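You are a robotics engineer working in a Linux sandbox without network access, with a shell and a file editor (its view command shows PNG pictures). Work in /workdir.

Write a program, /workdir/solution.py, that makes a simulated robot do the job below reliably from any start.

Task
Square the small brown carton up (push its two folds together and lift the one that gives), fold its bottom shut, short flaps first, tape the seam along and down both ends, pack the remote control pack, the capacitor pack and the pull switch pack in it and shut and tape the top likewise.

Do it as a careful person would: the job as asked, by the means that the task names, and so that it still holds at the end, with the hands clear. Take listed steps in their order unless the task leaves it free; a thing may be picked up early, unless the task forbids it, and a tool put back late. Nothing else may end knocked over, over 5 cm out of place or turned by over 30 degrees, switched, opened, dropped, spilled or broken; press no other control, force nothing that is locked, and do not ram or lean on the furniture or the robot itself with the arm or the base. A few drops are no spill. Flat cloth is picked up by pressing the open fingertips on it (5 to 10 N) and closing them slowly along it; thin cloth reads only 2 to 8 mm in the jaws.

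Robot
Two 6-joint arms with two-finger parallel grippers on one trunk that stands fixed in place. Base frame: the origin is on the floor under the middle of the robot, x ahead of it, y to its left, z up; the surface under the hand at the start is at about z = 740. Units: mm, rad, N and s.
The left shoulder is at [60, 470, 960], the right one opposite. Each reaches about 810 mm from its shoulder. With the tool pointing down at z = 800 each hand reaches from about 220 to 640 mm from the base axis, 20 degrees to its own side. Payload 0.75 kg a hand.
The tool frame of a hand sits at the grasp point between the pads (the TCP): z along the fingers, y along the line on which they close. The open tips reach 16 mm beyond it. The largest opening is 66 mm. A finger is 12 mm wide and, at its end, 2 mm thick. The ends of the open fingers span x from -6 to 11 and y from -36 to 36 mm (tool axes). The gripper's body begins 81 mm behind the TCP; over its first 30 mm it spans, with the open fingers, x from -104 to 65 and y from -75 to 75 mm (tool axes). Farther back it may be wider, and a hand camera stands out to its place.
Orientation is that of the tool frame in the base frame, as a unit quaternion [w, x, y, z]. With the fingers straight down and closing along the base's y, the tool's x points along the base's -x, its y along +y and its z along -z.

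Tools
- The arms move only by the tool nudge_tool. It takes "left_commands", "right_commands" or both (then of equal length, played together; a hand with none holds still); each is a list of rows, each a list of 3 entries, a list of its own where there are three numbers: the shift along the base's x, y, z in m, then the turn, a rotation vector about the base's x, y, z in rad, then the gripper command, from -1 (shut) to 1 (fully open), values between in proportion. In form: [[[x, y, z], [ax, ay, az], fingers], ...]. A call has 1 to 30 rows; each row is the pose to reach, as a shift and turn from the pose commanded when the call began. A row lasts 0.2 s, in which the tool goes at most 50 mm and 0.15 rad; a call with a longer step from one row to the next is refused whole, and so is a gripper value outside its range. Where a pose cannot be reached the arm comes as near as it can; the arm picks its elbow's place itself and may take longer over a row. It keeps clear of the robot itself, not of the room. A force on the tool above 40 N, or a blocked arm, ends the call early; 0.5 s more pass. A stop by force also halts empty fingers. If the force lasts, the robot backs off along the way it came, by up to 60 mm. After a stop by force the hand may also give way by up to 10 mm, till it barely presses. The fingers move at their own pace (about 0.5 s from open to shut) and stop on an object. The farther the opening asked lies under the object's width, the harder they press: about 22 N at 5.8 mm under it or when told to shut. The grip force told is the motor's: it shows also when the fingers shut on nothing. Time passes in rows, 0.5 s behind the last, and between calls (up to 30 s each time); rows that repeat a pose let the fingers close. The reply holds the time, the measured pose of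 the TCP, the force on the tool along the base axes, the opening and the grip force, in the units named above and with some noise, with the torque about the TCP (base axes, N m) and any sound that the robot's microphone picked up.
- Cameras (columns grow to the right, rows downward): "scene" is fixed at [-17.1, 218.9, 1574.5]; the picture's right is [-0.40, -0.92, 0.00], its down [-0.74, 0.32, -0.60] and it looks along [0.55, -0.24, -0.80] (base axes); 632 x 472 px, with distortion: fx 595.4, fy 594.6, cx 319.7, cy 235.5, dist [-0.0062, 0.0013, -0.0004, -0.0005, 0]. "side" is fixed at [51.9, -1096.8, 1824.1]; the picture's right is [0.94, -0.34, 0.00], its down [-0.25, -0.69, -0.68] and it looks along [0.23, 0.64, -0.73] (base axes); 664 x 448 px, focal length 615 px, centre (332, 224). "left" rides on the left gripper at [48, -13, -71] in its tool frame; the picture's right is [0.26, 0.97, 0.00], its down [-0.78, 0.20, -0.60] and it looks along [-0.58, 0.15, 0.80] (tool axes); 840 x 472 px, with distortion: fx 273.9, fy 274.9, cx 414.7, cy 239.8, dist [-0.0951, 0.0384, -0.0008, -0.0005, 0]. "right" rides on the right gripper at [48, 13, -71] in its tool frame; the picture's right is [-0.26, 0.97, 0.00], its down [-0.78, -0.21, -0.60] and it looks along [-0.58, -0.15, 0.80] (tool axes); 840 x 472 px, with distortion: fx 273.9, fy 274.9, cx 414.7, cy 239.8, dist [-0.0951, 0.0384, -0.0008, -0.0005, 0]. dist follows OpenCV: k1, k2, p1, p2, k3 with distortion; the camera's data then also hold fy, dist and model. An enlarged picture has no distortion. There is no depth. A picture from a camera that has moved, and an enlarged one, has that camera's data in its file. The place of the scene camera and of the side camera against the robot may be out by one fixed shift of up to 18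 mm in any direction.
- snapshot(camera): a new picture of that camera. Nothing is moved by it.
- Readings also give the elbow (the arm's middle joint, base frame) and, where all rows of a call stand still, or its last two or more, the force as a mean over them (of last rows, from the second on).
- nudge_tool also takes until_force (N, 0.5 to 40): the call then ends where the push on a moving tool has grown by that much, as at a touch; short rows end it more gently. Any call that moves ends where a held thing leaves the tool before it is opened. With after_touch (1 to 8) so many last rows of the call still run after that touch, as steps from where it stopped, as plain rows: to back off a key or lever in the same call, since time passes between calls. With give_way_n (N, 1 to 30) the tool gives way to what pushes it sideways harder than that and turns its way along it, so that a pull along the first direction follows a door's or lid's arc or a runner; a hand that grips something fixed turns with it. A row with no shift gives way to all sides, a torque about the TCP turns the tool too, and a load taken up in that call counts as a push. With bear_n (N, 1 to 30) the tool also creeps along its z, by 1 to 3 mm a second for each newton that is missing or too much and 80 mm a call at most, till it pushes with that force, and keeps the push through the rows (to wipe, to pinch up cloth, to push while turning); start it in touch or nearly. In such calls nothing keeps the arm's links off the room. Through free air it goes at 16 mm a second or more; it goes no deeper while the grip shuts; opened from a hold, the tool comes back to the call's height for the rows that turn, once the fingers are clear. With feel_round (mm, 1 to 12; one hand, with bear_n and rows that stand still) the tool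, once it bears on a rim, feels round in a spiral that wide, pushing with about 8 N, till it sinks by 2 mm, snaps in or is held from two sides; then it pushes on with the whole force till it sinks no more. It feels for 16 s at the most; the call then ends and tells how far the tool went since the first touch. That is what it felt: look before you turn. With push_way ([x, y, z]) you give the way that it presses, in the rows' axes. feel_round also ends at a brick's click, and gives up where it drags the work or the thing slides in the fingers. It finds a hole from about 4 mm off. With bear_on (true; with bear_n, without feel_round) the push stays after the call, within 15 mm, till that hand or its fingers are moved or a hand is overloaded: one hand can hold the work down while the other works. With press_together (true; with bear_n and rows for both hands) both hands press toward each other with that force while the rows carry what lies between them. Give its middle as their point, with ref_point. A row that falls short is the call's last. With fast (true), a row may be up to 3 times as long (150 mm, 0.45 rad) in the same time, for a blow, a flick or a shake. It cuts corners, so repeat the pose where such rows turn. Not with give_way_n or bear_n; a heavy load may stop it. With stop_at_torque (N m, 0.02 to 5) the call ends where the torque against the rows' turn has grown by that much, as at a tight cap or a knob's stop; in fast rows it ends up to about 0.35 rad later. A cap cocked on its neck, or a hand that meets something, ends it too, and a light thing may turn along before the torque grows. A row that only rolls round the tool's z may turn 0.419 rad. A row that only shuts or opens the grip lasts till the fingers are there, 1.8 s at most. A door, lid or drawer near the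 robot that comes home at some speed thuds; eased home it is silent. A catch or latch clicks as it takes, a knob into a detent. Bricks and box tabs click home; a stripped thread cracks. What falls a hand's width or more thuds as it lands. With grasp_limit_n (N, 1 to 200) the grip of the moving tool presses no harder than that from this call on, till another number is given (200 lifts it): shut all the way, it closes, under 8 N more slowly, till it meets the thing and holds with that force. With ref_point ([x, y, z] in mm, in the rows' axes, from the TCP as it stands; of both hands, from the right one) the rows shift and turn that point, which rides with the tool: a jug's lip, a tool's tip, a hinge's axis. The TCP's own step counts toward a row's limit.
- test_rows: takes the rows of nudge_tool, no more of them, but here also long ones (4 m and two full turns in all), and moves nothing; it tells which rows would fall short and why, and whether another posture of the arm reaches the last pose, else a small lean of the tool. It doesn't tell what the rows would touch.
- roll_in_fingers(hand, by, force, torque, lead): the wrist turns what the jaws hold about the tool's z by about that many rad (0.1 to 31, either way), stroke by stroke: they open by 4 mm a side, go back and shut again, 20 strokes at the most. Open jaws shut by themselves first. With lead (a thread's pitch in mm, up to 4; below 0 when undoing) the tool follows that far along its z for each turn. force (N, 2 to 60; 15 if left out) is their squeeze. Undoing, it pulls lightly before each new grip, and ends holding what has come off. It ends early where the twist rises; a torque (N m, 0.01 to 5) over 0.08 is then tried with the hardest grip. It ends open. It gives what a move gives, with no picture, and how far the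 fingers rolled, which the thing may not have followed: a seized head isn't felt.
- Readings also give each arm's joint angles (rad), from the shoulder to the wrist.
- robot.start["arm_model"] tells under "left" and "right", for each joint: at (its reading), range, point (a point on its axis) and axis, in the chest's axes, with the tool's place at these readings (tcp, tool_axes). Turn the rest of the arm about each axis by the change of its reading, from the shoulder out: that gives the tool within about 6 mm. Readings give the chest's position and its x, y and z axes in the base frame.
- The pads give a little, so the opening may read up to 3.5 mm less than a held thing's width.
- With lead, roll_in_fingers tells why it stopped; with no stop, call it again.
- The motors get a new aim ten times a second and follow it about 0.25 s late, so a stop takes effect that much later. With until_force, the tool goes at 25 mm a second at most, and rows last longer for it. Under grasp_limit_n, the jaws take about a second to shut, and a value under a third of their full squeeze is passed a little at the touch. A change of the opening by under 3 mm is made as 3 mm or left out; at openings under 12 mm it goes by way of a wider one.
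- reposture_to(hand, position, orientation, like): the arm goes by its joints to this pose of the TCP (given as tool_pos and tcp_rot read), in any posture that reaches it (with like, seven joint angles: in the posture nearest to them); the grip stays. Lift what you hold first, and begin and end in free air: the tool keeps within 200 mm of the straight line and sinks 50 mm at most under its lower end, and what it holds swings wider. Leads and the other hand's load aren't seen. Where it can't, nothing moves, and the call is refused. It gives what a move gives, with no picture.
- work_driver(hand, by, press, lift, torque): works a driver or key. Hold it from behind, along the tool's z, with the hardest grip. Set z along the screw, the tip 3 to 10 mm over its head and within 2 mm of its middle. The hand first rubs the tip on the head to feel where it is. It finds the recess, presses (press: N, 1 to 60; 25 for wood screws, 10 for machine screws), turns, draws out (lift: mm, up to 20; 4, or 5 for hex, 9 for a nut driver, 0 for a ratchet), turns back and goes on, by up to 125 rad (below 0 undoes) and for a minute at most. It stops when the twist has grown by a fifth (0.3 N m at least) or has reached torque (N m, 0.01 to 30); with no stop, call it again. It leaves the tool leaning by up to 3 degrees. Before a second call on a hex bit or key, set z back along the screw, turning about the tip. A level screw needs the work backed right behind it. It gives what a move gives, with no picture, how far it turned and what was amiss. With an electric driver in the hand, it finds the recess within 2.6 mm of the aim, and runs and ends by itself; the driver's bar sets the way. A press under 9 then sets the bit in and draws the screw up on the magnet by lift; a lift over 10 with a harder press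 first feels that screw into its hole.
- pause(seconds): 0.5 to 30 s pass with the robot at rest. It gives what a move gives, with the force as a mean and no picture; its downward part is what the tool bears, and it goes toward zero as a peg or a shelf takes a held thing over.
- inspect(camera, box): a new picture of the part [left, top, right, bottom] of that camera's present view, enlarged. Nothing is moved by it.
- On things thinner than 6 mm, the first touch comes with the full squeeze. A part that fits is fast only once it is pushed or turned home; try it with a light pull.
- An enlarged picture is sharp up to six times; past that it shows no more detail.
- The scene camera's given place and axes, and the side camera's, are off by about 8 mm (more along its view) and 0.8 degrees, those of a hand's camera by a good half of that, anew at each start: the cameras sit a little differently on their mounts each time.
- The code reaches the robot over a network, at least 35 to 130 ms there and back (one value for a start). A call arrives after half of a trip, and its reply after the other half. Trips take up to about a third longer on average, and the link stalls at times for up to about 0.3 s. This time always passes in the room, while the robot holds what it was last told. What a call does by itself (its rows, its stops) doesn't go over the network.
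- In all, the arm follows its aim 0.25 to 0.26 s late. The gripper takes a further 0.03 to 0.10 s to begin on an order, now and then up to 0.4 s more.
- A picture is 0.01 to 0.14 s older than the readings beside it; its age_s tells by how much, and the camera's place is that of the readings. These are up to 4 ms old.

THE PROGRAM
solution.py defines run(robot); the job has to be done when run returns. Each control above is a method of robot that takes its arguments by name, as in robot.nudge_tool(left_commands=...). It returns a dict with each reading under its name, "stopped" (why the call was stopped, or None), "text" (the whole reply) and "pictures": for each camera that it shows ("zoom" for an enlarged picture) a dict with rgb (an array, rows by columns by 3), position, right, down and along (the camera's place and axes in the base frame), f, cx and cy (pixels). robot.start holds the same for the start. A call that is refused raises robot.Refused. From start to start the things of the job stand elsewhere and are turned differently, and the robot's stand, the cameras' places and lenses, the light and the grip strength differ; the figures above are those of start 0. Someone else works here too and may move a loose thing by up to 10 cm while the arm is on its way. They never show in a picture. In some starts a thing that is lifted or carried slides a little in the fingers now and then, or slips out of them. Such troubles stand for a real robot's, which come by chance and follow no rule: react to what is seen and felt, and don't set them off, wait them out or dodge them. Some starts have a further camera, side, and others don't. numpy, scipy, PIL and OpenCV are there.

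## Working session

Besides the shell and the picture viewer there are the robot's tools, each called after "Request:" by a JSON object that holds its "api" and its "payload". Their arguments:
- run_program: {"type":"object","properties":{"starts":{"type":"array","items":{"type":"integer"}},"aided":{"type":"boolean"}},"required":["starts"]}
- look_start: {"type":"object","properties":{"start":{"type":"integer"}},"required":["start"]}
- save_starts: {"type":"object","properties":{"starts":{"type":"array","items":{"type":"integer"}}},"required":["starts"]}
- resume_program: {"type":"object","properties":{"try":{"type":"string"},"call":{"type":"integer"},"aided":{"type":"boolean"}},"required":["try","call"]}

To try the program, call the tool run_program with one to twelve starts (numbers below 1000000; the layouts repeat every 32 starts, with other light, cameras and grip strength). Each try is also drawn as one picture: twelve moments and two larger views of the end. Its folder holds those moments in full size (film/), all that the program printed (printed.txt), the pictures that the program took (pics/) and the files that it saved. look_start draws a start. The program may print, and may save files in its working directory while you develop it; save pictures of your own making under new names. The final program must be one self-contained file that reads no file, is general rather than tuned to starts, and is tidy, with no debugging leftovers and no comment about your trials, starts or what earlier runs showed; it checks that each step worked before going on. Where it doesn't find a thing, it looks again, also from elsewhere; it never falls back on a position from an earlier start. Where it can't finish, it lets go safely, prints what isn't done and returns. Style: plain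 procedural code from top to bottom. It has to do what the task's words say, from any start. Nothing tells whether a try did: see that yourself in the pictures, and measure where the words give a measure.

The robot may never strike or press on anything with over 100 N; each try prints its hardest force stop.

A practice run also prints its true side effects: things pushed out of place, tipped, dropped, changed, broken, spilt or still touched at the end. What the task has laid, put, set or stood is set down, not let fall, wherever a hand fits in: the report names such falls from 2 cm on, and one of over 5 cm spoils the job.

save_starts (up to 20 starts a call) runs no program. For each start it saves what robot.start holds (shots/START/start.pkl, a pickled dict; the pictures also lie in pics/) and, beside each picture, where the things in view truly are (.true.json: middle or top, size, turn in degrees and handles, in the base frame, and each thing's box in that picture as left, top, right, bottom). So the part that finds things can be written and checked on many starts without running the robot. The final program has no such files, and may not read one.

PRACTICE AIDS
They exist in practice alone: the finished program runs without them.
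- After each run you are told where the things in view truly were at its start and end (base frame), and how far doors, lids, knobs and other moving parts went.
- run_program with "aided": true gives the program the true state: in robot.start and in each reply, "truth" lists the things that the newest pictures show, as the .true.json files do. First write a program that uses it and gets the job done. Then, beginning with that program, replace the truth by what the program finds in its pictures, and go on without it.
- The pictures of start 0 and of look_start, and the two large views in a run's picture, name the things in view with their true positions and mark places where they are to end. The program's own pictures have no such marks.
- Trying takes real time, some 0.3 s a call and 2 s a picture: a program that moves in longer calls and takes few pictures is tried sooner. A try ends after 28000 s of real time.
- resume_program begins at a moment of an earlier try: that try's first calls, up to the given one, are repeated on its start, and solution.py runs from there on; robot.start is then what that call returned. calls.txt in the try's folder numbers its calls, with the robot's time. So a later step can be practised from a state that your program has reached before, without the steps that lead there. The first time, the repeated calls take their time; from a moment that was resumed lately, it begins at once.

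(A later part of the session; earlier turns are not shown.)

Request:
{"api": "run_program", "payload": {"starts": [162,165,136,152], "aided": true}}

```text
start 162: the program ran to its end; ended at 164 s after 85 calls; force stops 0; side effects: none; picture: runs/115_start162/film.png
truly, at the start (base frame, mm): remote control pack middle [560.0, -170.0, 755.0], turned -112.0 degrees; small brown carton inside top [349.0, 31.0, 818.0], turned -92.0 degrees; capacitor pack middle [584.0, -300.0, 759.0], turned -99.0 degrees; pull switch pack middle [496.0, -300.0, 757.0], turned -83.0 degrees; small brown carton left bottom flap middle [310.0, 68.0, 748.0], turned to 0.0 degrees (shut 90.0, open 0.0); small brown carton left wall middle [395.0, 64.0, 748.0], turned to 2.0 degrees (shut 90.0, open 0.0); small brown carton front bottom flap middle [304.0, 33.0, 742.0], turned to 0.0 degrees (shut 90.0, open 0.0); small brown carton left top flap middle [480.0, 61.0, 748.0], turned to 0.0 degrees (shut 90.0, open 0.0); small brown carton front top flap middle [482.0, 26.0, 742.0], turned to 0.0 degrees (shut 90.0, open 0.0); small brown carton back bottom flap middle [298.0, -117.0, 751.0], turned to 0.0 degrees (shut 90.0, open 0.0); small brown carton back wall middle [387.0, -120.0, 751.0], turned to 178.0 degrees (shut 90.0, open 0.0); red tape gun middle [404.0, 278.0, 769.0], turned 25.0 degrees; small brown carton back top flap middle [475.0, -124.0, 751.0], turned to 0.0 degrees (shut 90.0, open 0.0); small brown carton right top flap middle [470.0, -159.0, 744.0], turned to -0.0 degrees (shut 90.0, open 0.0)
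truly, at the end (base frame, mm): small brown carton middle [356.0, -107.0, 742.0], turned -89.0 degrees; remote control pack middle [560.0, -170.0, 755.0], turned -112.0 degrees; small brown carton inside top [312.0, -108.0, 818.0], turned -89.0 degrees; capacitor pack middle [584.0, -300.0, 759.0], turned -99.0 degrees; pull switch pack middle [496.0, -300.0, 757.0], turned -83.0 degrees; small brown carton right wall middle [358.0, -216.0, 819.0], turned to 92.3 degrees (shut 90.0, open 0.0); small brown carton right bottom flap middle [273.0, -217.0, 819.0], turned to 0.1 degrees (shut 90.0, open 0.0); small brown carton back wall middle [356.0, -101.0, 895.0], turned to 87.7 degrees (shut 90.0, open 0.0); small brown carton right top flap middle [443.0, -214.0, 819.0], turned to -0.0 degrees (shut 90.0, open 0.0); small brown carton back bottom flap middle [267.0, -102.0, 895.0], turned to 0.0 degrees (shut 90.0, open 0.0); small brown carton back top flap middle [445.0, -100.0, 895.0], turned to 0.0 degrees (shut 90.0, open 0.0); red tape gun middle [404.0, 278.0, 769.0], turned 25.0 degrees; small brown carton front bottom flap middle [267.0, -108.0, 742.0], turned to 0.2 degrees (shut 90.0, open 0.0); small brown carton front top flap middle [445.0, -106.0, 742.0], turned to 0.2 degrees (shut 90.0, open 0.0); small brown carton left wall middle [354.0, 8.0, 819.0], turned to 92.3 degrees (shut 90.0, open 0.0); small brown carton left bottom flap middle [269.0, 7.0, 819.0], turned to 0.0 degrees (shut 90.0, open 0.0)
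truly, parts that move: small brown carton left bottom flap turns from 90 (shut) to 0 (open) degrees: 0 at the start, 0 to 0 on the way, 0 at the end; small brown carton left wall turns from 90 (shut) to 0 (open) degrees: 2 at the start, 2 to 135 on the way, 92.3 at the end; small brown carton front bottom flap turns from 90 (shut) to 0 (open) degrees: 0 at the start, 0 to 0.2 on the way, 0.2 at the end; small brown carton left top flap turns from 90 (shut) to 0 (open) degrees: 0 at the start, 0 to 0 on the way, 0 at the end; small brown carton front top flap turns from 90 (shut) to 0 (open) degrees: 0 at the start, 0 to 0.2 on the way, 0.2 at the end; small brown carton back bottom flap turns from 90 (shut) to 0 (open) degrees: 0 at the start, 0 to 0 on the way, 0 at the end; small brown carton back wall turns from 90 (shut) to 0 (open) degrees: 178 at the start, 45 to 178 on the way, 87.7 at the end; small brown carton back top flap turns from 90 (shut) to 0 (open) degrees: 0 at the start, 0 to 0 on the way, 0 at the end

start 165: the program ran to its end; ended at 163 s after 84 calls; force stops 0; side effects: none; picture: runs/115_start165/film.png
truly, at the start (base frame, mm): small brown carton middle [325.0, 88.0, 742.0], turned -89.0 degrees; remote control pack middle [506.0, -50.0, 755.0], turned -89.0 degrees; small brown carton inside top [281.0, 87.0, 818.0], turned -89.0 degrees; capacitor pack middle [541.0, -272.0, 759.0], turned -97.0 degrees; pull switch pack middle [444.0, -271.0, 757.0], turned -91.0 degrees; small brown carton right wall middle [328.0, -98.0, 744.0], turned to 2.0 degrees (shut 90.0, open 0.0); small brown carton back wall middle [327.0, -62.0, 751.0], turned to 178.0 degrees (shut 90.0, open 0.0); small brown carton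 right bottom flap middle [243.0, -99.0, 744.0], turned to -0.0 degrees (shut 90.0, open 0.0); small brown carton back bottom flap middle [238.0, -63.0, 751.0], turned to 0.0 degrees (shut 90.0, open 0.0); small brown carton left bottom flap middle [240.0, 122.0, 748.0], turned to 0.0 degrees (shut 90.0, open 0.0); small brown carton right top flap middle [412.0, -96.0, 744.0], turned to -0.0 degrees (shut 90.0, open 0.0); small brown carton left wall middle [325.0, 123.0, 748.0], turned to 2.0 degrees (shut 90.0, open 0.0); small brown carton back top flap middle [416.0, -61.0, 751.0], turned to 0.0 degrees (shut 90.0, open 0.0); small brown carton front bottom flap middle [236.0, 86.0, 742.0], turned to 0.0 degrees (shut 90.0, open 0.0); small brown carton left top flap middle [410.0, 124.0, 748.0], turned to 0.0 degrees (shut 90.0, open 0.0); small brown carton front top flap middle [414.0, 89.0, 742.0], turned to 0.0 degrees (shut 90.0, open 0.0)
truly, at the end (base frame, mm): small brown carton middle [309.0, -86.0, 742.0], turned -89.0 degrees; remote control pack middle [506.0, -50.0, 755.0], turned -89.0 degrees; small brown carton inside top [264.0, -86.0, 818.0], turned -89.0 degrees; capacitor pack middle [541.0, -272.0, 759.0], turned -97.0 degrees; pull switch pack middle [444.0, -271.0, 757.0], turned -91.0 degrees; small brown carton right wall middle [311.0, -195.0, 819.0], turned to 91.7 degrees (shut 90.0, open 0.0); small brown carton right top flap middle [396.0, -193.0, 819.0], turned to -0.0 degrees (shut 90.0, open 0.0); small brown carton right bottom flap middle [226.0, -197.0, 819.0], turned to 0.1 degrees (shut 90.0, open 0.0); red tape gun middle [336.0, 307.0, 769.0], turned 7.0 degrees; small brown carton back wall middle [309.0, -81.0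, 895.0], turned to 88.3 degrees (shut 90.0, open 0.0); small brown carton back top flap middle [398.0, -79.0, 895.0], turned to 0.0 degrees (shut 90.0, open 0.0); small brown carton back bottom flap middle [220.0, -83.0, 895.0], turned to 0.0 degrees (shut 90.0, open 0.0); small brown carton left wall middle [307.0, 29.0, 819.0], turned to 91.7 degrees (shut 90.0, open 0.0); small brown carton left top flap middle [392.0, 30.0, 819.0], turned to 0.0 degrees (shut 90.0, open 0.0); small brown carton front top flap middle [398.0, -84.0, 742.0], turned to 0.1 degrees (shut 90.0, open 0.0); small brown carton front bottom flap middle [220.0, -87.0, 742.0], turned to 0.1 degrees (shut 90.0, open 0.0)
truly, parts that move: small brown carton right wall turns from 90 (shut) to 0 (open) degrees: 2 at the start, 2 to 135 on the way, 91.7 at the end; small brown carton back wall turns from 90 (shut) to 0 (open) degrees: 178 at the start, 45 to 178 on the way, 88.3 at the end; small brown carton right bottom flap turns from 90 (shut) to 0 (open) degrees: -0 at the start, -0 to 0.1 on the way, 0.1 at the end; small brown carton back bottom flap turns from 90 (shut) to 0 (open) degrees: 0 at the start, 0 to 0 on the way, 0 at the end; small brown carton left bottom flap turns from 90 (shut) to 0 (open) degrees: 0 at the start, 0 to 0 on the way, 0 at the end; small brown carton right top flap turns from 90 (shut) to 0 (open) degrees: -0 at the start, -0 to -0 on the way, -0 at the end; small brown carton left wall turns from 90 (shut) to 0 (open) degrees: 2 at the start, 2 to 135 on the way, 91.7 at the end; small brown carton back top flap turns from 90 (shut) to 0 (open) degrees: 0 at the start, 0 to 0 on the way, 0 at the end

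start 136: the program ran to its end; ended at 167 s after 85 calls; force stops 0; side effects: none; picture: runs/115_start136/film.png
truly, at the start (base frame, mm): small brown carton middle [417.0, 63.0, 742.0], turned -98.0 degrees; remote control pack middle [571.0, -67.0, 755.0], turned -87.0 degrees; small brown carton inside top [373.0, 69.0, 818.0], turned -98.0 degrees; capacitor pack middle [565.0, -237.0, 759.0], turned -79.0 degrees; pull switch pack middle [446.0, -290.0, 757.0], turned -82.0 degrees; small brown carton right wall middle [391.0, -120.0, 744.0], turned to 2.0 degrees (shut 90.0, open 0.0); small brown carton back wall middle [396.0, -85.0, 751.0], turned to 178.0 degrees (shut 90.0, open 0.0); small brown carton right bottom flap middle [307.0, -108.0, 744.0], turned to -0.0 degrees (shut 90.0, open 0.0); small brown carton right top flap middle [476.0, -131.0, 744.0], turned to -0.0 degrees (shut 90.0, open 0.0); small brown carton back bottom flap middle [308.0, -73.0, 751.0], turned to 0.0 degrees (shut 90.0, open 0.0); small brown carton back top flap middle [484.0, -97.0, 751.0], turned to 0.0 degrees (shut 90.0, open 0.0); small brown carton left bottom flap middle [337.0, 110.0, 748.0], turned to 0.0 degrees (shut 90.0, open 0.0); small brown carton front bottom flap middle [329.0, 76.0, 742.0], turned to 0.0 degrees (shut 90.0, open 0.0); small brown carton left wall middle [421.0, 98.0, 748.0], turned to 2.0 degrees (shut 90.0, open 0.0); small brown carton left top flap middle [506.0, 87.0, 748.0], turned to 0.0 degrees (shut 90.0, open 0.0); small brown carton front top flap middle [505.0, 51.0, 742.0], turned to 0.0 degrees (shut 90.0, open 0.0)
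truly, at the end (base frame, mm): small brown carton middle [321.0, -67.0, 742.0], turned -89.0 degrees; remote control pack middle [571.0, -67.0, 755.0], turned -87.0 degrees; small brown carton inside top [277.0, -68.0, 818.0], turned -89.0 degrees; capacitor pack middle [565.0, -237.0, 759.0], turned -79.0 degrees; pull switch pack middle [446.0, -290.0, 757.0], turned -82.0 degrees; small brown carton right wall middle [323.0, -176.0, 819.0], turned to 92.3 degrees (shut 90.0, open 0.0); small brown carton right top flap middle [408.0, -175.0, 819.0], turned to -0.0 degrees (shut 90.0, open 0.0); small brown carton right bottom flap middle [238.0, -177.0, 819.0], turned to 0.0 degrees (shut 90.0, open 0.0); red tape gun middle [424.0, 331.0, 769.0], turned 0.0 degrees; small brown carton back wall middle [321.0, -61.0, 895.0], turned to 87.7 degrees (shut 90.0, open 0.0); small brown carton back top flap middle [410.0, -60.0, 895.0], turned to 0.0 degrees (shut 90.0, open 0.0); small brown carton back bottom flap middle [233.0, -63.0, 895.0], turned to 0.0 degrees (shut 90.0, open 0.0); small brown carton left wall middle [320.0, 48.0, 819.0], turned to 92.3 degrees (shut 90.0, open 0.0); small brown carton left top flap middle [405.0, 49.0, 819.0], turned to 0.0 degrees (shut 90.0, open 0.0); small brown carton left bottom flap middle [235.0, 46.0, 819.0], turned to 0.0 degrees (shut 90.0, open 0.0); small brown carton front top flap middle [410.0, -66.0, 742.0], turned to 0.2 degrees (shut 90.0, open 0.0)
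truly, parts that move: small brown carton right wall turns from 90 (shut) to 0 (open) degrees: 2 at the start, 2 to 135 on the way, 92.3 at the end; small brown carton back wall turns from 90 (shut) to 0 (open) degrees: 178 at the start, 45 to 178 on the way, 87.7 at the end; small brown carton right bottom flap turns from 90 (shut) to 0 (open) degrees: -0 at the start, -0 to -0 on the way, 0 at the end; small brown carton right top flap turns from 90 (shut) to 0 (open) degrees: -0 at the start, -0 to -0 on the way, -0 at the end; small brown carton back bottom flap turns from 90 (shut) to 0 (open) degrees: 0 at the start, 0 to 0 on the way, 0 at the end; small brown carton back top flap turns from 90 (shut) to 0 (open) degrees: 0 at the start, 0 to 0 on the way, 0 at the end; small brown carton left bottom flap turns from 90 (shut) to 0 (open) degrees: 0 at the start, 0 to 0 on the way, 0 at the end; small brown carton front bottom flap turns from 90 (shut) to 0 (open) degrees: 0 at the start, 0 to 0.1 on the way, 0.1 at the end

start 152: the program ran to its end; ended at 160 s after 84 calls; force stops 0; side effects: none; picture: runs/115_start152/film.png
truly, at the start (base frame, mm): small brown carton middle [378.0, 115.0, 742.0], turned -90.0 degrees; remote control pack middle [573.0, -40.0, 755.0], turned -91.0 degrees; small brown carton inside top [333.0, 115.0, 818.0], turned -90.0 degrees; capacitor pack middle [573.0, -215.0, 759.0], turned -88.0 degrees; pull switch pack middle [483.0, -225.0, 757.0], turned -91.0 degrees; small brown carton left wall middle [378.0, 150.0, 748.0], turned to 2.0 degrees (shut 90.0, open 0.0); small brown carton left bottom flap middle [293.0, 150.0, 748.0], turned to 0.0 degrees (shut 90.0, open 0.0); small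 brown carton left top flap middle [463.0, 150.0, 748.0], turned to 0.0 degrees (shut 90.0, open 0.0); small brown carton front bottom flap middle [289.0, 115.0, 742.0], turned to 0.0 degrees (shut 90.0, open 0.0); small brown carton front top flap middle [467.0, 115.0, 742.0], turned to 0.0 degrees (shut 90.0, open 0.0); red tape gun middle [418.0, 355.0, 769.0], turned 10.0 degrees; small brown carton back bottom flap middle [289.0, -35.0, 751.0], turned to 0.0 degrees (shut 90.0, open 0.0); small brown carton back wall middle [378.0, -35.0, 751.0], turned to 178.0 degrees (shut 90.0, open 0.0); small brown carton back top flap middle [467.0, -35.0, 751.0], turned to 0.0 degrees (shut 90.0, open 0.0); carton leaflet middle [738.0, 60.0, 873.0], turned -90.0 degrees
truly, at the end (base frame, mm): remote control pack middle [573.0, -40.0, 755.0], turned -91.0 degrees; small brown carton inside top [302.0, -16.0, 818.0], turned -89.0 degrees; capacitor pack middle [573.0, -215.0, 759.0], turned -88.0 degrees; pull switch pack middle [483.0, -225.0, 757.0], turned -91.0 degrees; small brown carton right wall middle [349.0, -124.0, 819.0], turned to 92.3 degrees (shut 90.0, open 0.0); red tape gun middle [418.0, 355.0, 769.0], turned 10.0 degrees; small brown carton right bottom flap middle [264.0, -126.0, 819.0], turned to 0.0 degrees (shut 90.0, open 0.0); small brown carton right top flap middle [434.0, -122.0, 819.0], turned to 0.0 degrees (shut 90.0, open 0.0); small brown carton left wall middle [344.0, 100.0, 819.0], turned to 92.3 degrees (shut 90.0, open 0.0); small brown carton left top flap middle [429.0, 102.0, 819.0], turned to 0.0 degrees (shut 90.0, open 0.0); small brown carton left bottom flap middle [259.0, 98.0, 819.0], turned to 0.0 degrees (shut 90.0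, open 0.0); small brown carton back wall middle [346.0, -9.0, 895.0], turned to 87.7 degrees (shut 90.0, open 0.0); small brown carton back bottom flap middle [258.0, -11.0, 895.0], turned to 0.0 degrees (shut 90.0, open 0.0); small brown carton back top flap middle [435.0, -7.0, 895.0], turned to 0.0 degrees (shut 90.0, open 0.0); blue plug middle [604.0, -458.0, 746.0], turned 179.0 degrees; small brown carton front bottom flap middle [258.0, -17.0, 742.0], turned to 0.1 degrees (shut 90.0, open 0.0)
truly, parts that move: small brown carton left wall turns from 90 (shut) to 0 (open) degrees: 2 at the start, 2 to 135 on the way, 92.3 at the end; small brown carton left bottom flap turns from 90 (shut) to 0 (open) degrees: 0 at the start, 0 to 0 on the way, 0 at the end; small brown carton left top flap turns from 90 (shut) to 0 (open) degrees: 0 at the start, 0 to 0 on the way, 0 at the end; small brown carton front bottom flap turns from 90 (shut) to 0 (open) degrees: 0 at the start, 0 to 0.1 on the way, 0.1 at the end; small brown carton front top flap turns from 90 (shut) to 0 (open) degrees: 0 at the start, 0 to 0.2 on the way, 0.1 at the end; small brown carton back bottom flap turns from 90 (shut) to 0 (open) degrees: 0 at the start, 0 to 0 on the way, 0 at the end; small brown carton back wall turns from 90 (shut) to 0 (open) degrees: 178 at the start, 45 to 178 on the way, 87.7 at the end; small brown carton back top flap turns from 90 (shut) to 0 (open) degrees: 0 at the start, 0 to 0 on the way, 0 at the end
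```

```bash
cd /workdir; cat tools/dall.sh; grep -n "solution" tools/dry2.py; cat src/p[0-9]_*.py > solution.py; cp solution.py final_116.py; cp -r src src_116; python3 -m py_compile solution.py; awk 'length>120' solution.py; python3 -m pyflakes solution.py 2>&1 | head; nproc
```

```text
#!/bin/bash
cd /workdir; (OMP_NUM_THREADS=1 python3 tools/dry2.py 0 1 2 3 4 5 6 7 8 9 10 11 24 "$@" > /tmp/d1.txt &  OMP_NUM_THREADS=1 python3 tools/dry2.py 12 13 14 15 16 17 18 19 20 21 22 23 "$@" > /tmp/d2.txt; wait); grep -hv " time " /tmp/d1.txt; echo; grep -hv " time " /tmp/d2.txt
python3.13: No module named pyflakes
2
```

Request:
{"api": "run_program", "payload": {"starts": [160,161,163,164,166,169]}}

```text
start 160: the program ran to its end; ended at 693 s after 386 calls; force stops 0; side effects: none; picture: runs/116_start160/film.png
truly, at the start (base frame, mm): small brown carton middle [415.0, 64.0, 742.0], turned -75.0 degrees; remote control pack middle [645.0, -129.0, 755.0], turned -82.0 degrees; small brown carton inside top [372.0, 52.0, 818.0], turned -75.0 degrees; capacitor pack middle [635.0, -303.0, 759.0], turned -115.0 degrees; pull switch pack middle [533.0, -262.0, 757.0], turned -92.0 degrees; small brown carton left bottom flap middle [324.0, 76.0, 748.0], turned to 0.0 degrees (shut 90.0, open 0.0); small brown carton left wall middle [406.0, 98.0, 748.0], turned to 2.0 degrees (shut 90.0, open 0.0); small brown carton front bottom flap middle [329.0, 41.0, 742.0], turned to 0.0 degrees (shut 90.0, open 0.0); small brown carton left top flap middle [488.0, 119.0, 748.0], turned to 0.0 degrees (shut 90.0, open 0.0); small brown carton front top flap middle [500.0, 87.0, 742.0], turned to 0.0 degrees (shut 90.0, open 0.0); small brown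 carton right bottom flap middle [380.0, -137.0, 744.0], turned to -0.0 degrees (shut 90.0, open 0.0); small brown carton back bottom flap middle [368.0, -104.0, 751.0], turned to 0.0 degrees (shut 90.0, open 0.0); small brown carton back wall middle [453.0, -81.0, 751.0], turned to 178.0 degrees (shut 90.0, open 0.0); small brown carton right wall middle [463.0, -115.0, 744.0], turned to 2.0 degrees (shut 90.0, open 0.0); small brown carton back top flap middle [539.0, -58.0, 751.0], turned to 0.0 degrees (shut 90.0, open 0.0); red tape gun middle [422.0, 311.0, 769.0], turned 9.0 degrees
truly, at the end (base frame, mm): small brown carton middle [402.0, 8.0, 792.0], turned -92.0 degrees; remote control pack middle [675.0, -62.0, 755.0], turned -81.0 degrees; small brown carton inside top [326.0, 11.0, 748.0], turned -92.0 degrees; capacitor pack middle [635.0, -303.0, 759.0], turned -115.0 degrees; pull switch pack middle [533.0, -262.0, 757.0], turned -92.0 degrees; carton leaflet middle [826.0, -6.0, 873.0], turned -85.0 degrees; small brown carton front top flap middle [440.0, 6.0, 851.0], turned to -78.6 degrees (shut 90.0, open 0.0); teal t-shirt middle [480.0, 680.0, 762.0], its own corners (two of the hem, then the upper outer ends) [[429.0, 657.0, 743.0], [484.0, 686.0, 742.0], [512.0, 618.0, 741.0], [436.0, 795.0, 741.0]], the middle of its top edge [525.0, 715.0, 742.0], 22% lying open; small brown carton right wall middle [321.0, -101.0, 792.0], turned to 89.6 degrees (shut 90.0, open 0.0); small brown carton right top flap middle [321.0, -102.0, 877.0], turned to -1.1 degrees (shut 90.0, open 0.0); small brown carton front bottom flap middle [364.0, 10.0, 742.0], turned to 90.2 degrees (shut 90.0, open 0.0); small brown carton right bottom flap middle [322.0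, -63.0, 746.0], turned to 89.9 degrees (shut 90.0, open 0.0); blue plug middle [654.0, -508.0, 746.0], turned 179.0 degrees; green plug middle [690.0, -508.0, 746.0], turned 179.0 degrees; red plug middle [726.0, -508.0, 746.0], turned 179.0 degrees; yellow plug middle [760.0, -508.0, 746.0], turned 1.0 degrees
truly, parts that move: small brown carton left bottom flap turns from 90 (shut) to 0 (open) degrees: 0 at the start, -0.3 to 141.3 on the way, 89.9 at the end; small brown carton left wall turns from 90 (shut) to 0 (open) degrees: 2 at the start, 2 to 135 on the way, 89.6 at the end; small brown carton front bottom flap turns from 90 (shut) to 0 (open) degrees: 0 at the start, 0 to 90.4 on the way, 90.2 at the end; small brown carton left top flap turns from 90 (shut) to 0 (open) degrees: 0 at the start, -1.7 to 0 on the way, -1.4 at the end; small brown carton front top flap turns from 90 (shut) to 0 (open) degrees: 0 at the start, -133.4 to 1.5 on the way, -78.6 at the end; small brown carton right bottom flap turns from 90 (shut) to 0 (open) degrees: -0 at the start, -3.5 to 141.2 on the way, 89.9 at the end; small brown carton back bottom flap turns from 90 (shut) to 0 (open) degrees: 0 at the start, 0 to 90.4 on the way, 90.2 at the end; small brown carton back wall turns from 90 (shut) to 0 (open) degrees: 178 at the start, 45 to 178 on the way, 90.4 at the end
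While trying to pack the remote control pack: the fingers missed the remote control pack
While trying to pack the remote control pack: the right arm cannot reach [ 663. -146.  821.]
While trying to pack the remote control pack: the right arm cannot reach [ 664. -150.  825.]
While trying to pack the remote control pack: the right arm cannot reach [ 664. -151.  827.]
While freeing the hands: the right arm cannot reach [ 665. -153.  832.]
While freeing the hands: the right arm cannot reach [ 664. -153.  832.]
While freeing the hands: the right arm cannot reach [ 664. -153.  831.]
Stopped: could not free the hands. Not done: pack the three packs, shut and tape its top.
While freeing the hands: the right arm cannot reach [ 664. -153.  832.]
While freeing the hands: the right arm cannot reach [ 664. -153.  832.]
While freeing the hands: the right arm cannot reach [ 664. -153.  833.]
While taking the hands away: could not free the hands
While freeing the hands: the right arm cannot reach [ 665. -153.  833.]
While freeing the hands: the right arm cannot reach [ 664. -153.  833.]
While freeing the hands: the right arm cannot reach [ 664. -153.  834.]
While taking the hands away: could not free the hands

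start 161: the program ran to its end; ended at 961 s after 519 calls; force stops 0; side effects: none; picture: runs/116_start161/film.png
truly, at the start (base frame, mm): remote control pack middle [558.0, -69.0, 755.0], turned -88.0 degrees; small brown carton inside top [288.0, -11.0, 818.0], turned -69.0 degrees; capacitor pack middle [568.0, -230.0, 759.0], turned -74.0 degrees; pull switch pack middle [455.0, -309.0, 757.0], turned -99.0 degrees; small brown carton back wall middle [385.0, -134.0, 751.0], turned to 178.0 degrees (shut 90.0, open 0.0); small brown carton back bottom flap middle [302.0, -166.0, 751.0], turned to 0.0 degrees (shut 90.0, open 0.0); small brown carton back top flap middle [467.0, -101.0, 751.0], turned to 0.0 degrees (shut 90.0, open 0.0); small brown carton left wall middle [317.0, 38.0, 748.0], turned to 2.0 degrees (shut 90.0, open 0.0); small brown carton left bottom flap middle [238.0, 7.0, 748.0], turned to 0.0 degrees (shut 90.0, open 0.0); small brown carton left top flap middle [396.0, 69.0, 748.0], turned to 0.0 degrees (shut 90.0, open 0.0); small brown carton front bottom flap middle [247.0, -27.0, 742.0], turned to 0.0 degrees (shut 90.0, open 0.0); small brown carton front top flap middle [412.0, 38.0, 742.0], turned to 0.0 degrees (shut 90.0, open 0.0); red tape gun middle [406.0, 301.0, 769.0], turned 13.0 degrees
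truly, at the end (base frame, mm): small brown carton middle [411.0, -58.0, 792.0], turned -137.0 degrees; remote control pack middle [397.0, -8.0, 762.0], turned -138.0 degrees; small brown carton inside top [359.0, -1.0, 748.0], turned -137.0 degrees; capacitor pack middle [380.0, 61.0, 766.0], turned -139.0 degrees; pull switch pack middle [307.0, 4.0, 764.0], turned -139.0 degrees; red tape gun middle [399.0, 301.0, 769.0], turned 14.0 degrees; small brown carton right top flap middle [303.0, -52.0, 839.0], turned to 90.0 degrees (shut 90.0, open 0.0); small brown carton left top flap middle [412.0, 47.0, 839.0], turned to 90.0 degrees (shut 90.0, open 0.0); small brown carton right wall middle [276.0, -78.0, 792.0], turned to 89.0 degrees (shut 90.0, open 0.0); small brown carton back top flap middle [331.0, 25.0, 843.0], turned to 90.3 degrees (shut 90.0, open 0.0); small brown carton front top flap middle [385.0, -30.0, 843.0], turned to 90.3 degrees (shut 90.0, open 0.0); small brown carton left wall middle [440.0, 74.0, 792.0], turned to 89.0 degrees (shut 90.0, open 0.0); small brown carton back wall middle [305.0, 53.0, 792.0], turned to 91.0 degrees (shut 90.0, open 0.0); small brown carton left bottom flap middle [412.0, 47.0, 745.0], turned to 89.7 degrees (shut 90.0, open 0.0); small brown carton back bottom flap middle [331.0, 25.0, 742.0], turned to 90.0 degrees (shut 90.0, open 0.0); small brown carton front bottom flap middle [385.0, -30.0, 742.0], turned to 90.0 degrees (shut 90.0, open 0.0)
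truly, parts that move: small brown carton back wall turns from 90 (shut) to 0 (open) degrees: 178 at the start, 45 to 178 on the way, 91 at the end; small brown carton back bottom flap turns from 90 (shut) to 0 (open) degrees: 0 at the start, 0 to 90.4 on the way, 90 at the end; small brown carton back top flap turns from 90 (shut) to 0 (open) degrees: 0 at the start, -129.2 to 90.4 on the way, 90.3 at the end; small brown carton left wall turns from 90 (shut) to 0 (open) degrees: 2 at the start, 2 to 135 on the way, 89 at the end; small brown carton left bottom flap turns from 90 (shut) to 0 (open) degrees: 0 at the start, 0 to 141.2 on the way, 89.7 at the end; small brown carton left top flap turns from 90 (shut) to 0 (open) degrees: 0 at the start, -5.1 to 134.3 on the way, 90 at the end; small brown carton front bottom flap turns from 90 (shut) to 0 (open) degrees: 0 at the start, 0 to 90.4 on the way, 90 at the end; small brown carton front top flap turns from 90 (shut) to 0 (open) degrees: 0 at the start, -134.3 to 90.3 on the way, 90.3 at the end
While trying to pack the capacitor pack: an arm was stopped: stopped in row 1 (right hand): the held thing left the tool; the commanded pose is now the measured one

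start 163: the program ran to its end; ended at 894 s after 468 calls; force stops 0; side effects: none; picture: runs/116_start163/film.png
truly, at the start (base frame, mm): small brown carton middle [393.0, 56.0, 742.0], turned -94.0 degrees; remote control pack middle [608.0, -100.0, 755.0], turned -98.0 degrees; small brown carton inside top [348.0, 59.0, 818.0], turned -94.0 degrees; capacitor pack middle [630.0, -277.0, 759.0], turned -101.0 degrees; pull switch pack middle [512.0, -262.0, 757.0], turned -91.0 degrees; small brown carton left bottom flap middle [310.0, 97.0, 748.0], turned to 0.0 degrees (shut 90.0, open 0.0); small brown carton left wall middle [395.0, 91.0, 748.0], turned to 2.0 degrees (shut 90.0, open 0.0); small brown carton front bottom flap middle [304.0, 62.0, 742.0], turned to 0.0 degrees (shut 90.0, open 0.0); small brown carton left top flap middle [480.0, 85.0, 748.0], turned to 0.0 degrees (shut 90.0, open 0.0); small brown carton right bottom flap middle [295.0, -123.0, 744.0], turned to -0.0 degrees (shut 90.0, open 0.0); small brown carton back bottom flap middle [294.0, -88.0, 751.0], turned to 0.0 degrees (shut 90.0, open 0.0); small brown carton front top flap middle [481.0, 50.0, 742.0], turned to 0.0 degrees (shut 90.0, open 0.0); small brown carton right wall middle [380.0, -129.0, 744.0], turned to 2.0 degrees (shut 90.0, open 0.0); small brown carton back wall middle [382.0, -94.0, 751.0], turned to 178.0 degrees (shut 90.0, open 0.0); small brown carton right top flap middle [465.0, -135.0, 744.0], turned to -0.0 degrees (shut 90.0, open 0.0); small brown carton back top flap middle [471.0, -100.0, 751.0], turned to 0.0 degrees (shut 90.0, open 0.0)
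truly, at the end (base frame, mm): small brown carton middle [402.0, -51.0, 792.0], turned -138.0 degrees; remote control pack middle [392.0, -8.0, 762.0], turned -142.0 degrees; small brown carton inside top [351.0, 6.0, 748.0], turned -138.0 degrees; capacitor pack middle [368.0, 65.0, 766.0], turned -137.0 degrees; pull switch pack middle [299.0, 9.0, 764.0], turned -137.0 degrees; red tape gun middle [452.0, 317.0, 769.0], turned -1.0 degrees; small brown carton right top flap middle [295.0, -44.0, 839.0], turned to 90.0 degrees (shut 90.0, open 0.0); small brown carton left top flap middle [405.0, 54.0, 839.0], turned to 90.0 degrees (shut 90.0, open 0.0); small brown carton front top flap middle [377.0, -23.0, 843.0], turned to 90.3 degrees (shut 90.0, open 0.0); small brown carton right wall middle [267.0, -70.0, 792.0], turned to 88.9 degrees (shut 90.0, open 0.0); small brown carton back top flap middle [323.0, 33.0, 843.0], turned to 90.3 degrees (shut 90.0, open 0.0); small brown carton left wall middle [433.0, 80.0, 792.0], turned to 88.9 degrees (shut 90.0, open 0.0); small brown carton back wall middle [298.0, 61.0, 792.0], turned to 91.1 degrees (shut 90.0, open 0.0); small brown carton left bottom flap middle [405.0, 54.0, 745.0], turned to 89.7 degrees (shut 90.0, open 0.0); small brown carton front bottom flap middle [377.0, -23.0, 742.0], turned to 90.0 degrees (shut 90.0, open 0.0); small brown carton back bottom flap middle [323.0, 33.0, 742.0], turned to 90.0 degrees (shut 90.0, open 0.0)
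truly, parts that move: small brown carton left bottom flap turns from 90 (shut) to 0 (open) degrees: 0 at the start, -0.2 to 140.6 on the way, 89.7 at the end; small brown carton left wall turns from 90 (shut) to 0 (open) degrees: 2 at the start, 2 to 135 on the way, 88.9 at the end; small brown carton front bottom flap turns from 90 (shut) to 0 (open) degrees: 0 at the start, 0 to 90.4 on the way, 90 at the end; small brown carton left top flap turns from 90 (shut) to 0 (open) degrees: 0 at the start, -1.8 to 134.4 on the way, 90 at the end; small brown carton right bottom flap turns from 90 (shut) to 0 (open) degrees: -0 at the start, -2.7 to 140.1 on the way, 89.7 at the end; small brown carton back bottom flap turns from 90 (shut) to 0 (open) degrees: 0 at the start, 0 to 90.4 on the way, 90 at the end; small brown carton front top flap turns from 90 (shut) to 0 (open) degrees: 0 at the start, -137.5 to 90.4 on the way, 90.3 at the end; small brown carton right wall turns from 90 (shut) to 0 (open) degrees: 2 at the start, 2 to 135 on the way, 88.9 at the end

start 164: the program ran to its end; ended at 1151 s after 595 calls; force stops 0; side effects: none; picture: runs/116_start164/film.png
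truly, at the start (base frame, mm): small brown carton middle [413.0, 74.0, 742.0], turned -87.0 degrees; remote control pack middle [602.0, -57.0, 755.0], turned -100.0 degrees; small brown carton inside top [368.0, 72.0, 818.0], turned -87.0 degrees; capacitor pack middle [609.0, -261.0, 759.0], turned -67.0 degrees; pull switch pack middle [466.0, -301.0, 757.0], turned -80.0 degrees; small brown carton right bottom flap middle [338.0, -115.0, 744.0], turned to -0.0 degrees (shut 90.0, open 0.0); small brown carton right wall middle [423.0, -111.0, 744.0], turned to 2.0 degrees (shut 90.0, open 0.0); small brown carton back bottom flap middle [332.0, -81.0, 751.0], turned to 0.0 degrees (shut 90.0, open 0.0); small brown carton back wall middle [421.0, -76.0, 751.0], turned to 178.0 degrees (shut 90.0, open 0.0); small brown carton right top flap middle [508.0, -106.0, 744.0], turned to -0.0 degrees (shut 90.0, open 0.0); small brown carton back top flap middle [510.0, -71.0, 751.0], turned to 0.0 degrees (shut 90.0, open 0.0); small brown carton left bottom flap middle [326.0, 104.0, 748.0], turned to 0.0 degrees (shut 90.0, open 0.0); small brown carton front bottom flap middle [324.0, 69.0, 742.0], turned to 0.0 degrees (shut 90.0, open 0.0); small brown carton left wall middle [411.0, 109.0, 748.0], turned to 2.0 degrees (shut 90.0, open 0.0); small brown carton front top flap middle [501.0, 79.0, 742.0], turned to 0.0 degrees (shut 90.0, open 0.0); small brown carton left top flap middle [496.0, 114.0, 748.0], turned to 0.0 degrees (shut 90.0, open 0.0)
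truly, at the end (base frame, mm): small brown carton middle [403.0, -57.0, 792.0], turned -139.0 degrees; remote control pack middle [361.0, -45.0, 772.0], turned 46.0 degrees; small brown carton inside top [352.0, 0.0, 748.0], turned -139.0 degrees; capacitor pack middle [370.0, 61.0, 766.0], turned -134.0 degrees; pull switch pack middle [303.0, 6.0, 764.0], turned -137.0 degrees; red tape gun middle [404.0, 312.0, 769.0], turned 17.0 degrees; small brown carton back top flap middle [277.0, 86.0, 852.0], turned to -76.2 degrees (shut 90.0, open 0.0); small brown carton front top flap middle [428.0, -86.0, 846.0], turned to -85.4 degrees (shut 90.0, open 0.0); small brown carton right top flap middle [296.0, -49.0, 850.0], turned to 73.9 degrees (shut 90.0, open 0.0); small brown carton left top flap middle [408.0, 49.0, 845.0], turned to 81.3 degrees (shut 90.0, open 0.0); small brown carton right wall middle [268.0, -73.0, 792.0], turned to 89.9 degrees (shut 90.0, open 0.0); small brown carton left wall middle [436.0, 74.0, 792.0], turned to 89.9 degrees (shut 90.0, open 0.0); small brown carton back wall middle [302.0, 58.0, 792.0], turned to 90.1 degrees (shut 90.0, open 0.0); small brown carton right bottom flap middle [297.0, -48.0, 745.0], turned to 89.7 degrees (shut 90.0, open 0.0); small brown carton left bottom flap middle [408.0, 49.0, 745.0], turned to 89.7 degrees (shut 90.0, open 0.0); small brown carton back bottom flap middle [327.0, 29.0, 742.0], turned to 90.0 degrees (shut 90.0, open 0.0)
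truly, parts that move: small brown carton right bottom flap turns from 90 (shut) to 0 (open) degrees: -0 at the start, -5.1 to 140.6 on the way, 89.7 at the end; small brown carton right wall turns from 90 (shut) to 0 (open) degrees: 2 at the start, 2 to 135 on the way, 89.9 at the end; small brown carton back bottom flap turns from 90 (shut) to 0 (open) degrees: 0 at the start, 0 to 90.3 on the way, 90 at the end; small brown carton back wall turns from 90 (shut) to 0 (open) degrees: 178 at the start, 45 to 178 on the way, 90.1 at the end; small brown carton right top flap turns from 90 (shut) to 0 (open) degrees: -0 at the start, -5.2 to 122.7 on the way, 73.9 at the end; small brown carton back top flap turns from 90 (shut) to 0 (open) degrees: 0 at the start, -129.7 to 6.4 on the way, -76.2 at the end; small brown carton left bottom flap turns from 90 (shut) to 0 (open) degrees: 0 at the start, -0.2 to 140.8 on the way, 89.7 at the end; small brown carton front bottom flap turns from 90 (shut) to 0 (open) degrees: 0 at the start, 0 to 90.3 on the way, 90 at the end
While trying to fold the short flaps: 38 is not a number from 0.5 to 30
Stopped: could not fold the short flaps. Not done: shut and tape its top.

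start 166: the program ran to its end; ended at 1111 s after 559 calls; force stops 0; side effects: none; picture: runs/116_start166/film.png
truly, at the start (base frame, mm): small brown carton middle [320.0, 8.0, 742.0], turned -109.0 degrees; remote control pack middle [526.0, -18.0, 755.0], turned -98.0 degrees; small brown carton inside top [277.0, 23.0, 818.0], turned -109.0 degrees; capacitor pack middle [533.0, -184.0, 759.0], turned -85.0 degrees; pull switch pack middle [440.0, -214.0, 757.0], turned -111.0 degrees; small brown carton back top flap middle [356.0, -162.0, 751.0], turned to 0.0 degrees (shut 90.0, open 0.0); small brown carton right top flap middle [341.0, -194.0, 744.0], turned to -0.0 degrees (shut 90.0, open 0.0); small brown carton back wall middle [272.0, -134.0, 751.0], turned to 178.0 degrees (shut 90.0, open 0.0); small brown carton left wall middle [331.0, 42.0, 748.0], turned to 2.0 degrees (shut 90.0, open 0.0); small brown carton right wall middle [261.0, -167.0, 744.0], turned to 2.0 degrees (shut 90.0, open 0.0); small brown carton left bottom flap middle [250.0, 69.0, 748.0], turned to 0.0 degrees (shut 90.0, open 0.0); small brown carton left top flap middle [411.0, 15.0, 748.0], turned to 0.0 degrees (shut 90.0, open 0.0); small brown carton front bottom flap middle [235.0, 37.0, 742.0], turned to 0.0 degrees (shut 90.0, open 0.0); small brown carton front top flap middle [404.0, -20.0, 742.0], turned to 0.0 degrees (shut 90.0, open 0.0); small brown carton back bottom flap middle [188.0, -105.0, 751.0], turned to 0.0 degrees (shut 90.0, open 0.0); red tape gun middle [356.0, 356.0, 769.0], turned 2.0 degrees
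truly, at the end (base frame, mm): small brown carton middle [401.0, -52.0, 792.0], turned -138.0 degrees; remote control pack middle [388.0, -2.0, 762.0], turned -140.0 degrees; small brown carton inside top [350.0, 5.0, 748.0], turned -138.0 degrees; capacitor pack middle [370.0, 73.0, 766.0], turned -136.0 degrees; pull switch pack middle [299.0, 12.0, 764.0], turned -138.0 degrees; red tape gun middle [358.0, 356.0, 769.0], turned 2.0 degrees; small brown carton right top flap middle [293.0, -44.0, 839.0], turned to 90.0 degrees (shut 90.0, open 0.0); small brown carton left top flap middle [404.0, 53.0, 839.0], turned to 90.0 degrees (shut 90.0, open 0.0); small brown carton back top flap middle [322.0, 32.0, 843.0], turned to 90.3 degrees (shut 90.0, open 0.0); small brown carton front top flap middle [375.0, -24.0, 843.0], turned to 90.3 degrees (shut 90.0, open 0.0); small brown carton right wall middle [265.0, -70.0, 792.0], turned to 89.0 degrees (shut 90.0, open 0.0); small brown carton left wall middle [432.0, 79.0, 792.0], turned to 89.0 degrees (shut 90.0, open 0.0); small brown carton back wall middle [297.0, 61.0, 792.0], turned to 91.0 degrees (shut 90.0, open 0.0); blue plug middle [554.0, -458.0, 746.0], turned 179.0 degrees; small brown carton left bottom flap middle [404.0, 53.0, 745.0], turned to 89.7 degrees (shut 90.0, open 0.0); green plug middle [590.0, -458.0, 746.0], turned 179.0 degrees
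truly, parts that move: small brown carton back top flap turns from 90 (shut) to 0 (open) degrees: 0 at the start, -128.8 to 90.4 on the way, 90.3 at the end; small brown carton right top flap turns from 90 (shut) to 0 (open) degrees: -0 at the start, -4.4 to 138.7 on the way, 90 at the end; small brown carton back wall turns from 90 (shut) to 0 (open) degrees: 178 at the start, 45 to 178 on the way, 91 at the end; small brown carton left wall turns from 90 (shut) to 0 (open) degrees: 2 at the start, 2 to 135 on the way, 89 at the end; small brown carton right wall turns from 90 (shut) to 0 (open) degrees: 2 at the start, 2 to 135 on the way, 89 at the end; small brown carton left bottom flap turns from 90 (shut) to 0 (open) degrees: 0 at the start, -1.5 to 141.2 on the way, 89.7 at the end; small brown carton left top flap turns from 90 (shut) to 0 (open) degrees: 0 at the start, -3.8 to 134.4 on the way, 90 at the end; small brown carton front bottom flap turns from 90 (shut) to 0 (open) degrees: 0 at the start, 0 to 90.4 on the way, 90 at the end

start 169: the program ran to its end; ended at 898 s after 459 calls; force stops 0; side effects: none; picture: runs/116_start169/film.png
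truly, at the start (base frame, mm): small brown carton middle [325.0, 56.0, 742.0], turned -99.0 degrees; remote control pack middle [562.0, -74.0, 755.0], turned -103.0 degrees; small brown carton inside top [281.0, 63.0, 818.0], turned -99.0 degrees; capacitor pack middle [568.0, -217.0, 759.0], turned -89.0 degrees; pull switch pack middle [481.0, -212.0, 757.0], turned -90.0 degrees; small brown carton back top flap middle [390.0, -105.0, 751.0], turned to 0.0 degrees (shut 90.0, open 0.0); small brown carton back wall middle [303.0, -92.0, 751.0], turned to 178.0 degrees (shut 90.0, open 0.0); small brown carton left wall middle [331.0, 91.0, 748.0], turned to 2.0 degrees (shut 90.0, open 0.0); small brown carton left bottom flap middle [247.0, 104.0, 748.0], turned to 0.0 degrees (shut 90.0, open 0.0); small brown carton left top flap middle [415.0, 78.0, 748.0], turned to 0.0 degrees (shut 90.0, open 0.0); small brown carton front bottom flap middle [238.0, 70.0, 742.0], turned to 0.0 degrees (shut 90.0, open 0.0); small brown carton front top flap middle [413.0, 43.0, 742.0], turned to 0.0 degrees (shut 90.0, open 0.0); small brown carton back bottom flap middle [215.0, -78.0, 751.0], turned to 0.0 degrees (shut 90.0, open 0.0); red tape gun middle [401.0, 352.0, 769.0], turned 18.0 degrees; blue plug middle [604.0, -458.0, 746.0], turned 179.0 degrees; carton leaflet middle [754.0, 29.0, 873.0], turned -78.0 degrees
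truly, at the end (base frame, mm): small brown carton middle [399.0, -56.0, 792.0], turned -139.0 degrees; remote control pack middle [389.0, -8.0, 762.0], turned -140.0 degrees; small brown carton inside top [348.0, 2.0, 748.0], turned -139.0 degrees; capacitor pack middle [369.0, 61.0, 766.0], turned -137.0 degrees; pull switch pack middle [298.0, 9.0, 764.0], turned -139.0 degrees; red tape gun middle [397.0, 352.0, 769.0], turned 19.0 degrees; small brown carton right top flap middle [292.0, -46.0, 839.0], turned to 90.0 degrees (shut 90.0, open 0.0); small brown carton left top flap middle [404.0, 50.0, 839.0], turned to 90.0 degrees (shut 90.0, open 0.0); small brown carton back top flap middle [322.0, 30.0, 843.0], turned to 90.3 degrees (shut 90.0, open 0.0); small brown carton front top flap middle [374.0, -27.0, 843.0], turned to 90.3 degrees (shut 90.0, open 0.0); small brown carton right wall middle [263.0, -71.0, 792.0], turned to 89.3 degrees (shut 90.0, open 0.0); small brown carton back wall middle [297.0, 59.0, 792.0], turned to 90.7 degrees (shut 90.0, open 0.0); small brown carton left wall middle [432.0, 75.0, 792.0], turned to 89.3 degrees (shut 90.0, open 0.0); small brown carton left bottom flap middle [404.0, 50.0, 745.0], turned to 89.7 degrees (shut 90.0, open 0.0); small brown carton back bottom flap middle [322.0, 30.0, 742.0], turned to 90.0 degrees (shut 90.0, open 0.0); small brown carton front bottom flap middle [374.0, -27.0, 742.0], turned to 90.0 degrees (shut 90.0, open 0.0)
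truly, parts that move: small brown carton back top flap turns from 90 (shut) to 0 (open) degrees: 0 at the start, -129.7 to 90.4 on the way, 90.3 at the end; small brown carton back wall turns from 90 (shut) to 0 (open) degrees: 178 at the start, 45 to 178 on the way, 90.7 at the end; small brown carton left wall turns from 90 (shut) to 0 (open) degrees: 2 at the start, 2 to 135 on the way, 89.3 at the end; small brown carton left bottom flap turns from 90 (shut) to 0 (open) degrees: 0 at the start, -2.5 to 141.4 on the way, 89.7 at the end; small brown carton left top flap turns from 90 (shut) to 0 (open) degrees: 0 at the start, -4.9 to 134.4 on the way, 90 at the end; small brown carton front bottom flap turns from 90 (shut) to 0 (open) degrees: 0 at the start, -1.5 to 90.4 on the way, 90 at the end; small brown carton front top flap turns from 90 (shut) to 0 (open) degrees: 0 at the start, -133.4 to 90.3 on the way, 90.3 at the end; small brown carton back bottom flap turns from 90 (shut) to 0 (open) degrees: 0 at the start, -1.5 to 90.4 on the way, 90 at the end
```

```bash
cd /workdir; sed -n '/^# -* pack/,$p' src/p4_tape.py
```

```text
# ---------------------------------------------------------------- packing

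# For each pack: its place in the carton (along, across) and how hard it may be gripped.
PACKING = {'remote control pack': (25, -32, 14), 'capacitor pack': (60, 33, 11), 'pull switch pack': (-37, 33, 11)}


def pack_grasp(name, place, h, by, outward, skew, off):
    """A grasp across a pack, `off` from its middle, the hand leaning `by` along it and `outward` across it."""
    along = heading(wrap(place[2] + SIDE[h] * 50, 180) - SIDE[h] * 50)
    far_side = np.sign(np.cross(along, V(*place[:2], 0) - SHOULDER[h])[2])
    askew = rz(far_side * skew) @ along
    R = turn(askew, far_side * outward) @ lean(askew, by)
    height = max(size_of(name, place)[2] - 24, 9 + 33 * sind(outward) * cosd(by))
    return V(*place[:2], TABLE + height) - along * off - R @ TIP, R


def pack_release(name, carton, h, off):
    along, across, _ = PACKING[name]
    t = -SIDE[h] * carton['along']
    R = turn(carton['along'], 12 * np.sign(across)) @ lean(t, 22)
    return carton['middle'] + t * (along - off - 6) + carton['across'] * across + Z * .75 * (PACKS[name][2] - 38), R


def best_grasp(name, place, carton):
    """The merit and the figures of the grasp on a pack that is best within reach and clear of all else."""
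    others, options = obstacles(name) + [carton['shape']], []
    offs = {'remote control pack': (10, 22, 34), 'capacitor pack': (12,), 'pull switch pack': (-20,)}[name]
    for h in HANDS if name == 'remote control pack' else ('right',):
        for by, outward, skew, off in grid((22, 30, 37), (0, 7, 13), (0, 12), offs):
            p, R = pack_grasp(name, place, h, by, outward, skew, off)
            reach = max(wrist_reach(h, *pose) for pose in ((p, R), (p + Z * 60, R), pack_release(name, carton, h, off)))
            options.append((12 - max(0, reach - 572) / 2 - (by + 2 * outward + skew + off - offs[0] - 22) / 10,
                            h, by, outward, skew, off))
    best = (-np.inf,)
    for merit, *grasp in sorted(options, reverse=True):
        if merit > best[0]:
            p, R = pack_grasp(name, place, *grasp)
            room = min(clearance(hand_points(p + d, R), others) for d in (O, Z * 30, Z * 60, R @ Z * -35, R @ Z * -80))
            best = max(best, (merit - max(0, 12 - room), *grasp))
    return best


def packing_place(name, carton):
    """Where the carton, its long flaps spread, leaves most room to take a pack; where it stands, if that will do."""
    def merit(place):
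        spread = carton_at(*place, 90, (-77, 0, -77, 0), *carton['kind'])
        bother = 2 * (not is_at(carton, place)) + norm(place[:2] - (335, 10)) / 60
        return best_grasp(name, STATE['things'][name], spread)[0] - bother
    xs = [max(x, STATE['edge'] + 70) for x in (300, 330)]
    return max([*grid(xs, np.arange(-50, 71, 30), [90]), V(*carton['fit'][:2], 90)], key=merit)


def is_packed(name, carton):
    """Whether a pack is in the carton. One that is neither there nor known on the table is sought."""
    if name in STATE['things']:
        return False
    for aside in (-60, -130):
        views = look_from('right', V(carton['middle'][0], carton['middle'][1] + aside, 1120), carton['middle'], Z + Y)
        if any(shows_pack(view, carton, name) for view in views):
            return True
    place = find_thing(name, V(*STATE['last_held'][:2], 90, FLAT), 170)
    if np.all(np.abs((V(*place[:2], 0) - carton['middle']) @ rz(carton['yaw']))[:2] < (LONG / 2, WIDE / 2)):
        del STATE['things'][name]
    return name not in STATE['things']


def grip_pack(name, h, p, R, width):
    go(h, (p - R[:, 2] * 45, R))
    settle(h)
    for back in (12, 0):
        go(h, (p - R[:, 2] * back,), step=12)
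        if ARM[h]['force'][2] > 10:
            raise RuntimeError('the fingers came down on the ' + name)
    settle(h)
    set_grip(h, -1, 2, grasp_limit_n=PACKING[name][2])
    if abs(ARM[h]['opening'] - width) > 8:
        raise RuntimeError('the fingers missed the ' + name)
    del STATE['things'][name]
    STATE['pack'] = h, p, R, width


def lay_down(name, carton):
    """Takes a pack that stands on end by its top and tips it on the table, well past its balance."""
    def hold(spot, yaw, tipped, thick):
        height = (size[2] - 20) * cosd(tipped) + thick / 2 * sind(tipped)
        return V(*spot, TABLE + height), lean(heading(yaw), 55 - tipped)

    def merit(pose, *more_points):
        p, R = pose
        room = clearance(np.vstack([hand_points(p, R), hand_points(p + Z * 70, R), *more_points]), others)
        too_far = max(0, wrist_reach(h, p + Z * 50, R) - 580) + 100 * (not within_reach(h, p, R))
        return min(room, 20) - too_far - norm(p[:2] - place[:2]) / 15
    h, place, others = 'right', STATE['things'][name], obstacles(name) + [carton['shape']]
    size = size_of(name, place)
    side = max(range(4), key=lambda k: merit(hold(place[:2], place[2] + 90 * k, 0, 0)) + 4 * (k % 2))
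    p, R = hold(place[:2], place[2] + 90 * side, 0, 0)
    laid = grid((-30, 0, 30), np.linspace(-.6, .6, 5) * size[2], [-25])
    ends = [hold(place[:2] + d, 80, 60, size[side % 2]) for d in grid(range(-140, 1, 20), range(-100, 61, 20))]
    q, Q = max(ends, key=lambda end: merit(end, end[0] + laid))
    swing(h, *drawn_in(h, p + Z * 170 - R[:, 2] * 45, R), 1)
    grip_pack(name, h, p, R, size[1 - side % 2])
    go(h, (p + Z * 50,), (q + Z * 50, Q), step=12)
    settle(h)
    go(h, (q,), step=10)
    let_go_of_pack()
    go(h, (q + Z * 50, Q, 1), drawn_in(h, q + Z * 170, Q), step=20)
    park(h)


def pack(name, carton):
    """Takes a pack from the table and sets it into the carton."""
    place = STATE['things'][name]
    _, h, *grasp = best_grasp(name, place, carton)
    p, R = pack_grasp(name, place, h, *grasp)
    above = drawn_in(h, p + Z * 170 - R[:, 2] * 70, R)
    swing(h, *above, 1)
    go(h, (p - R[:, 2] * 80,))
    settle(h)
    seen = fit_pack(name, [snapshot(h)], place, 20, (FLAT, ON_SIDE))
    if seen is None or norm(seen - place) > 14:
        go(h, above)
        park(h)
        seen = find_thing(name, place, 130)
        if norm(seen - place) > 8 or seen[3] != place[3]:
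            return
        swing(h, *above, 1)
    STATE['things'][name] = seen
    p, R = pack_grasp(name, seen, h, *grasp)
    grip_pack(name, h, p, R, size_of(name, seen)[1])
    q, Q = pack_release(name, carton, h, grasp[3])
    shift(h, Z * 60, step=12)
    go(h, drawn_in(h, V(p[0] - 30, p[1] + SIDE[h] * 10, 965), R), drawn_in(h, q + Z * 185, Q), (q + Z * 70,), step=22)
    settle(h)
    expect(carton)
    go(h, (q,), step=10)
    let_go_of_pack()
    go(h, (q + Z * 70,), drawn_in(h, q + Z * 165, Q), step=20)


def let_go_of_pack():
    h, _, _, width = STATE.pop('pack')
    STATE['last_held'] = ARM[h]['p']
    set_grip(h, (width + 7) / 33 - 1, 2)
```

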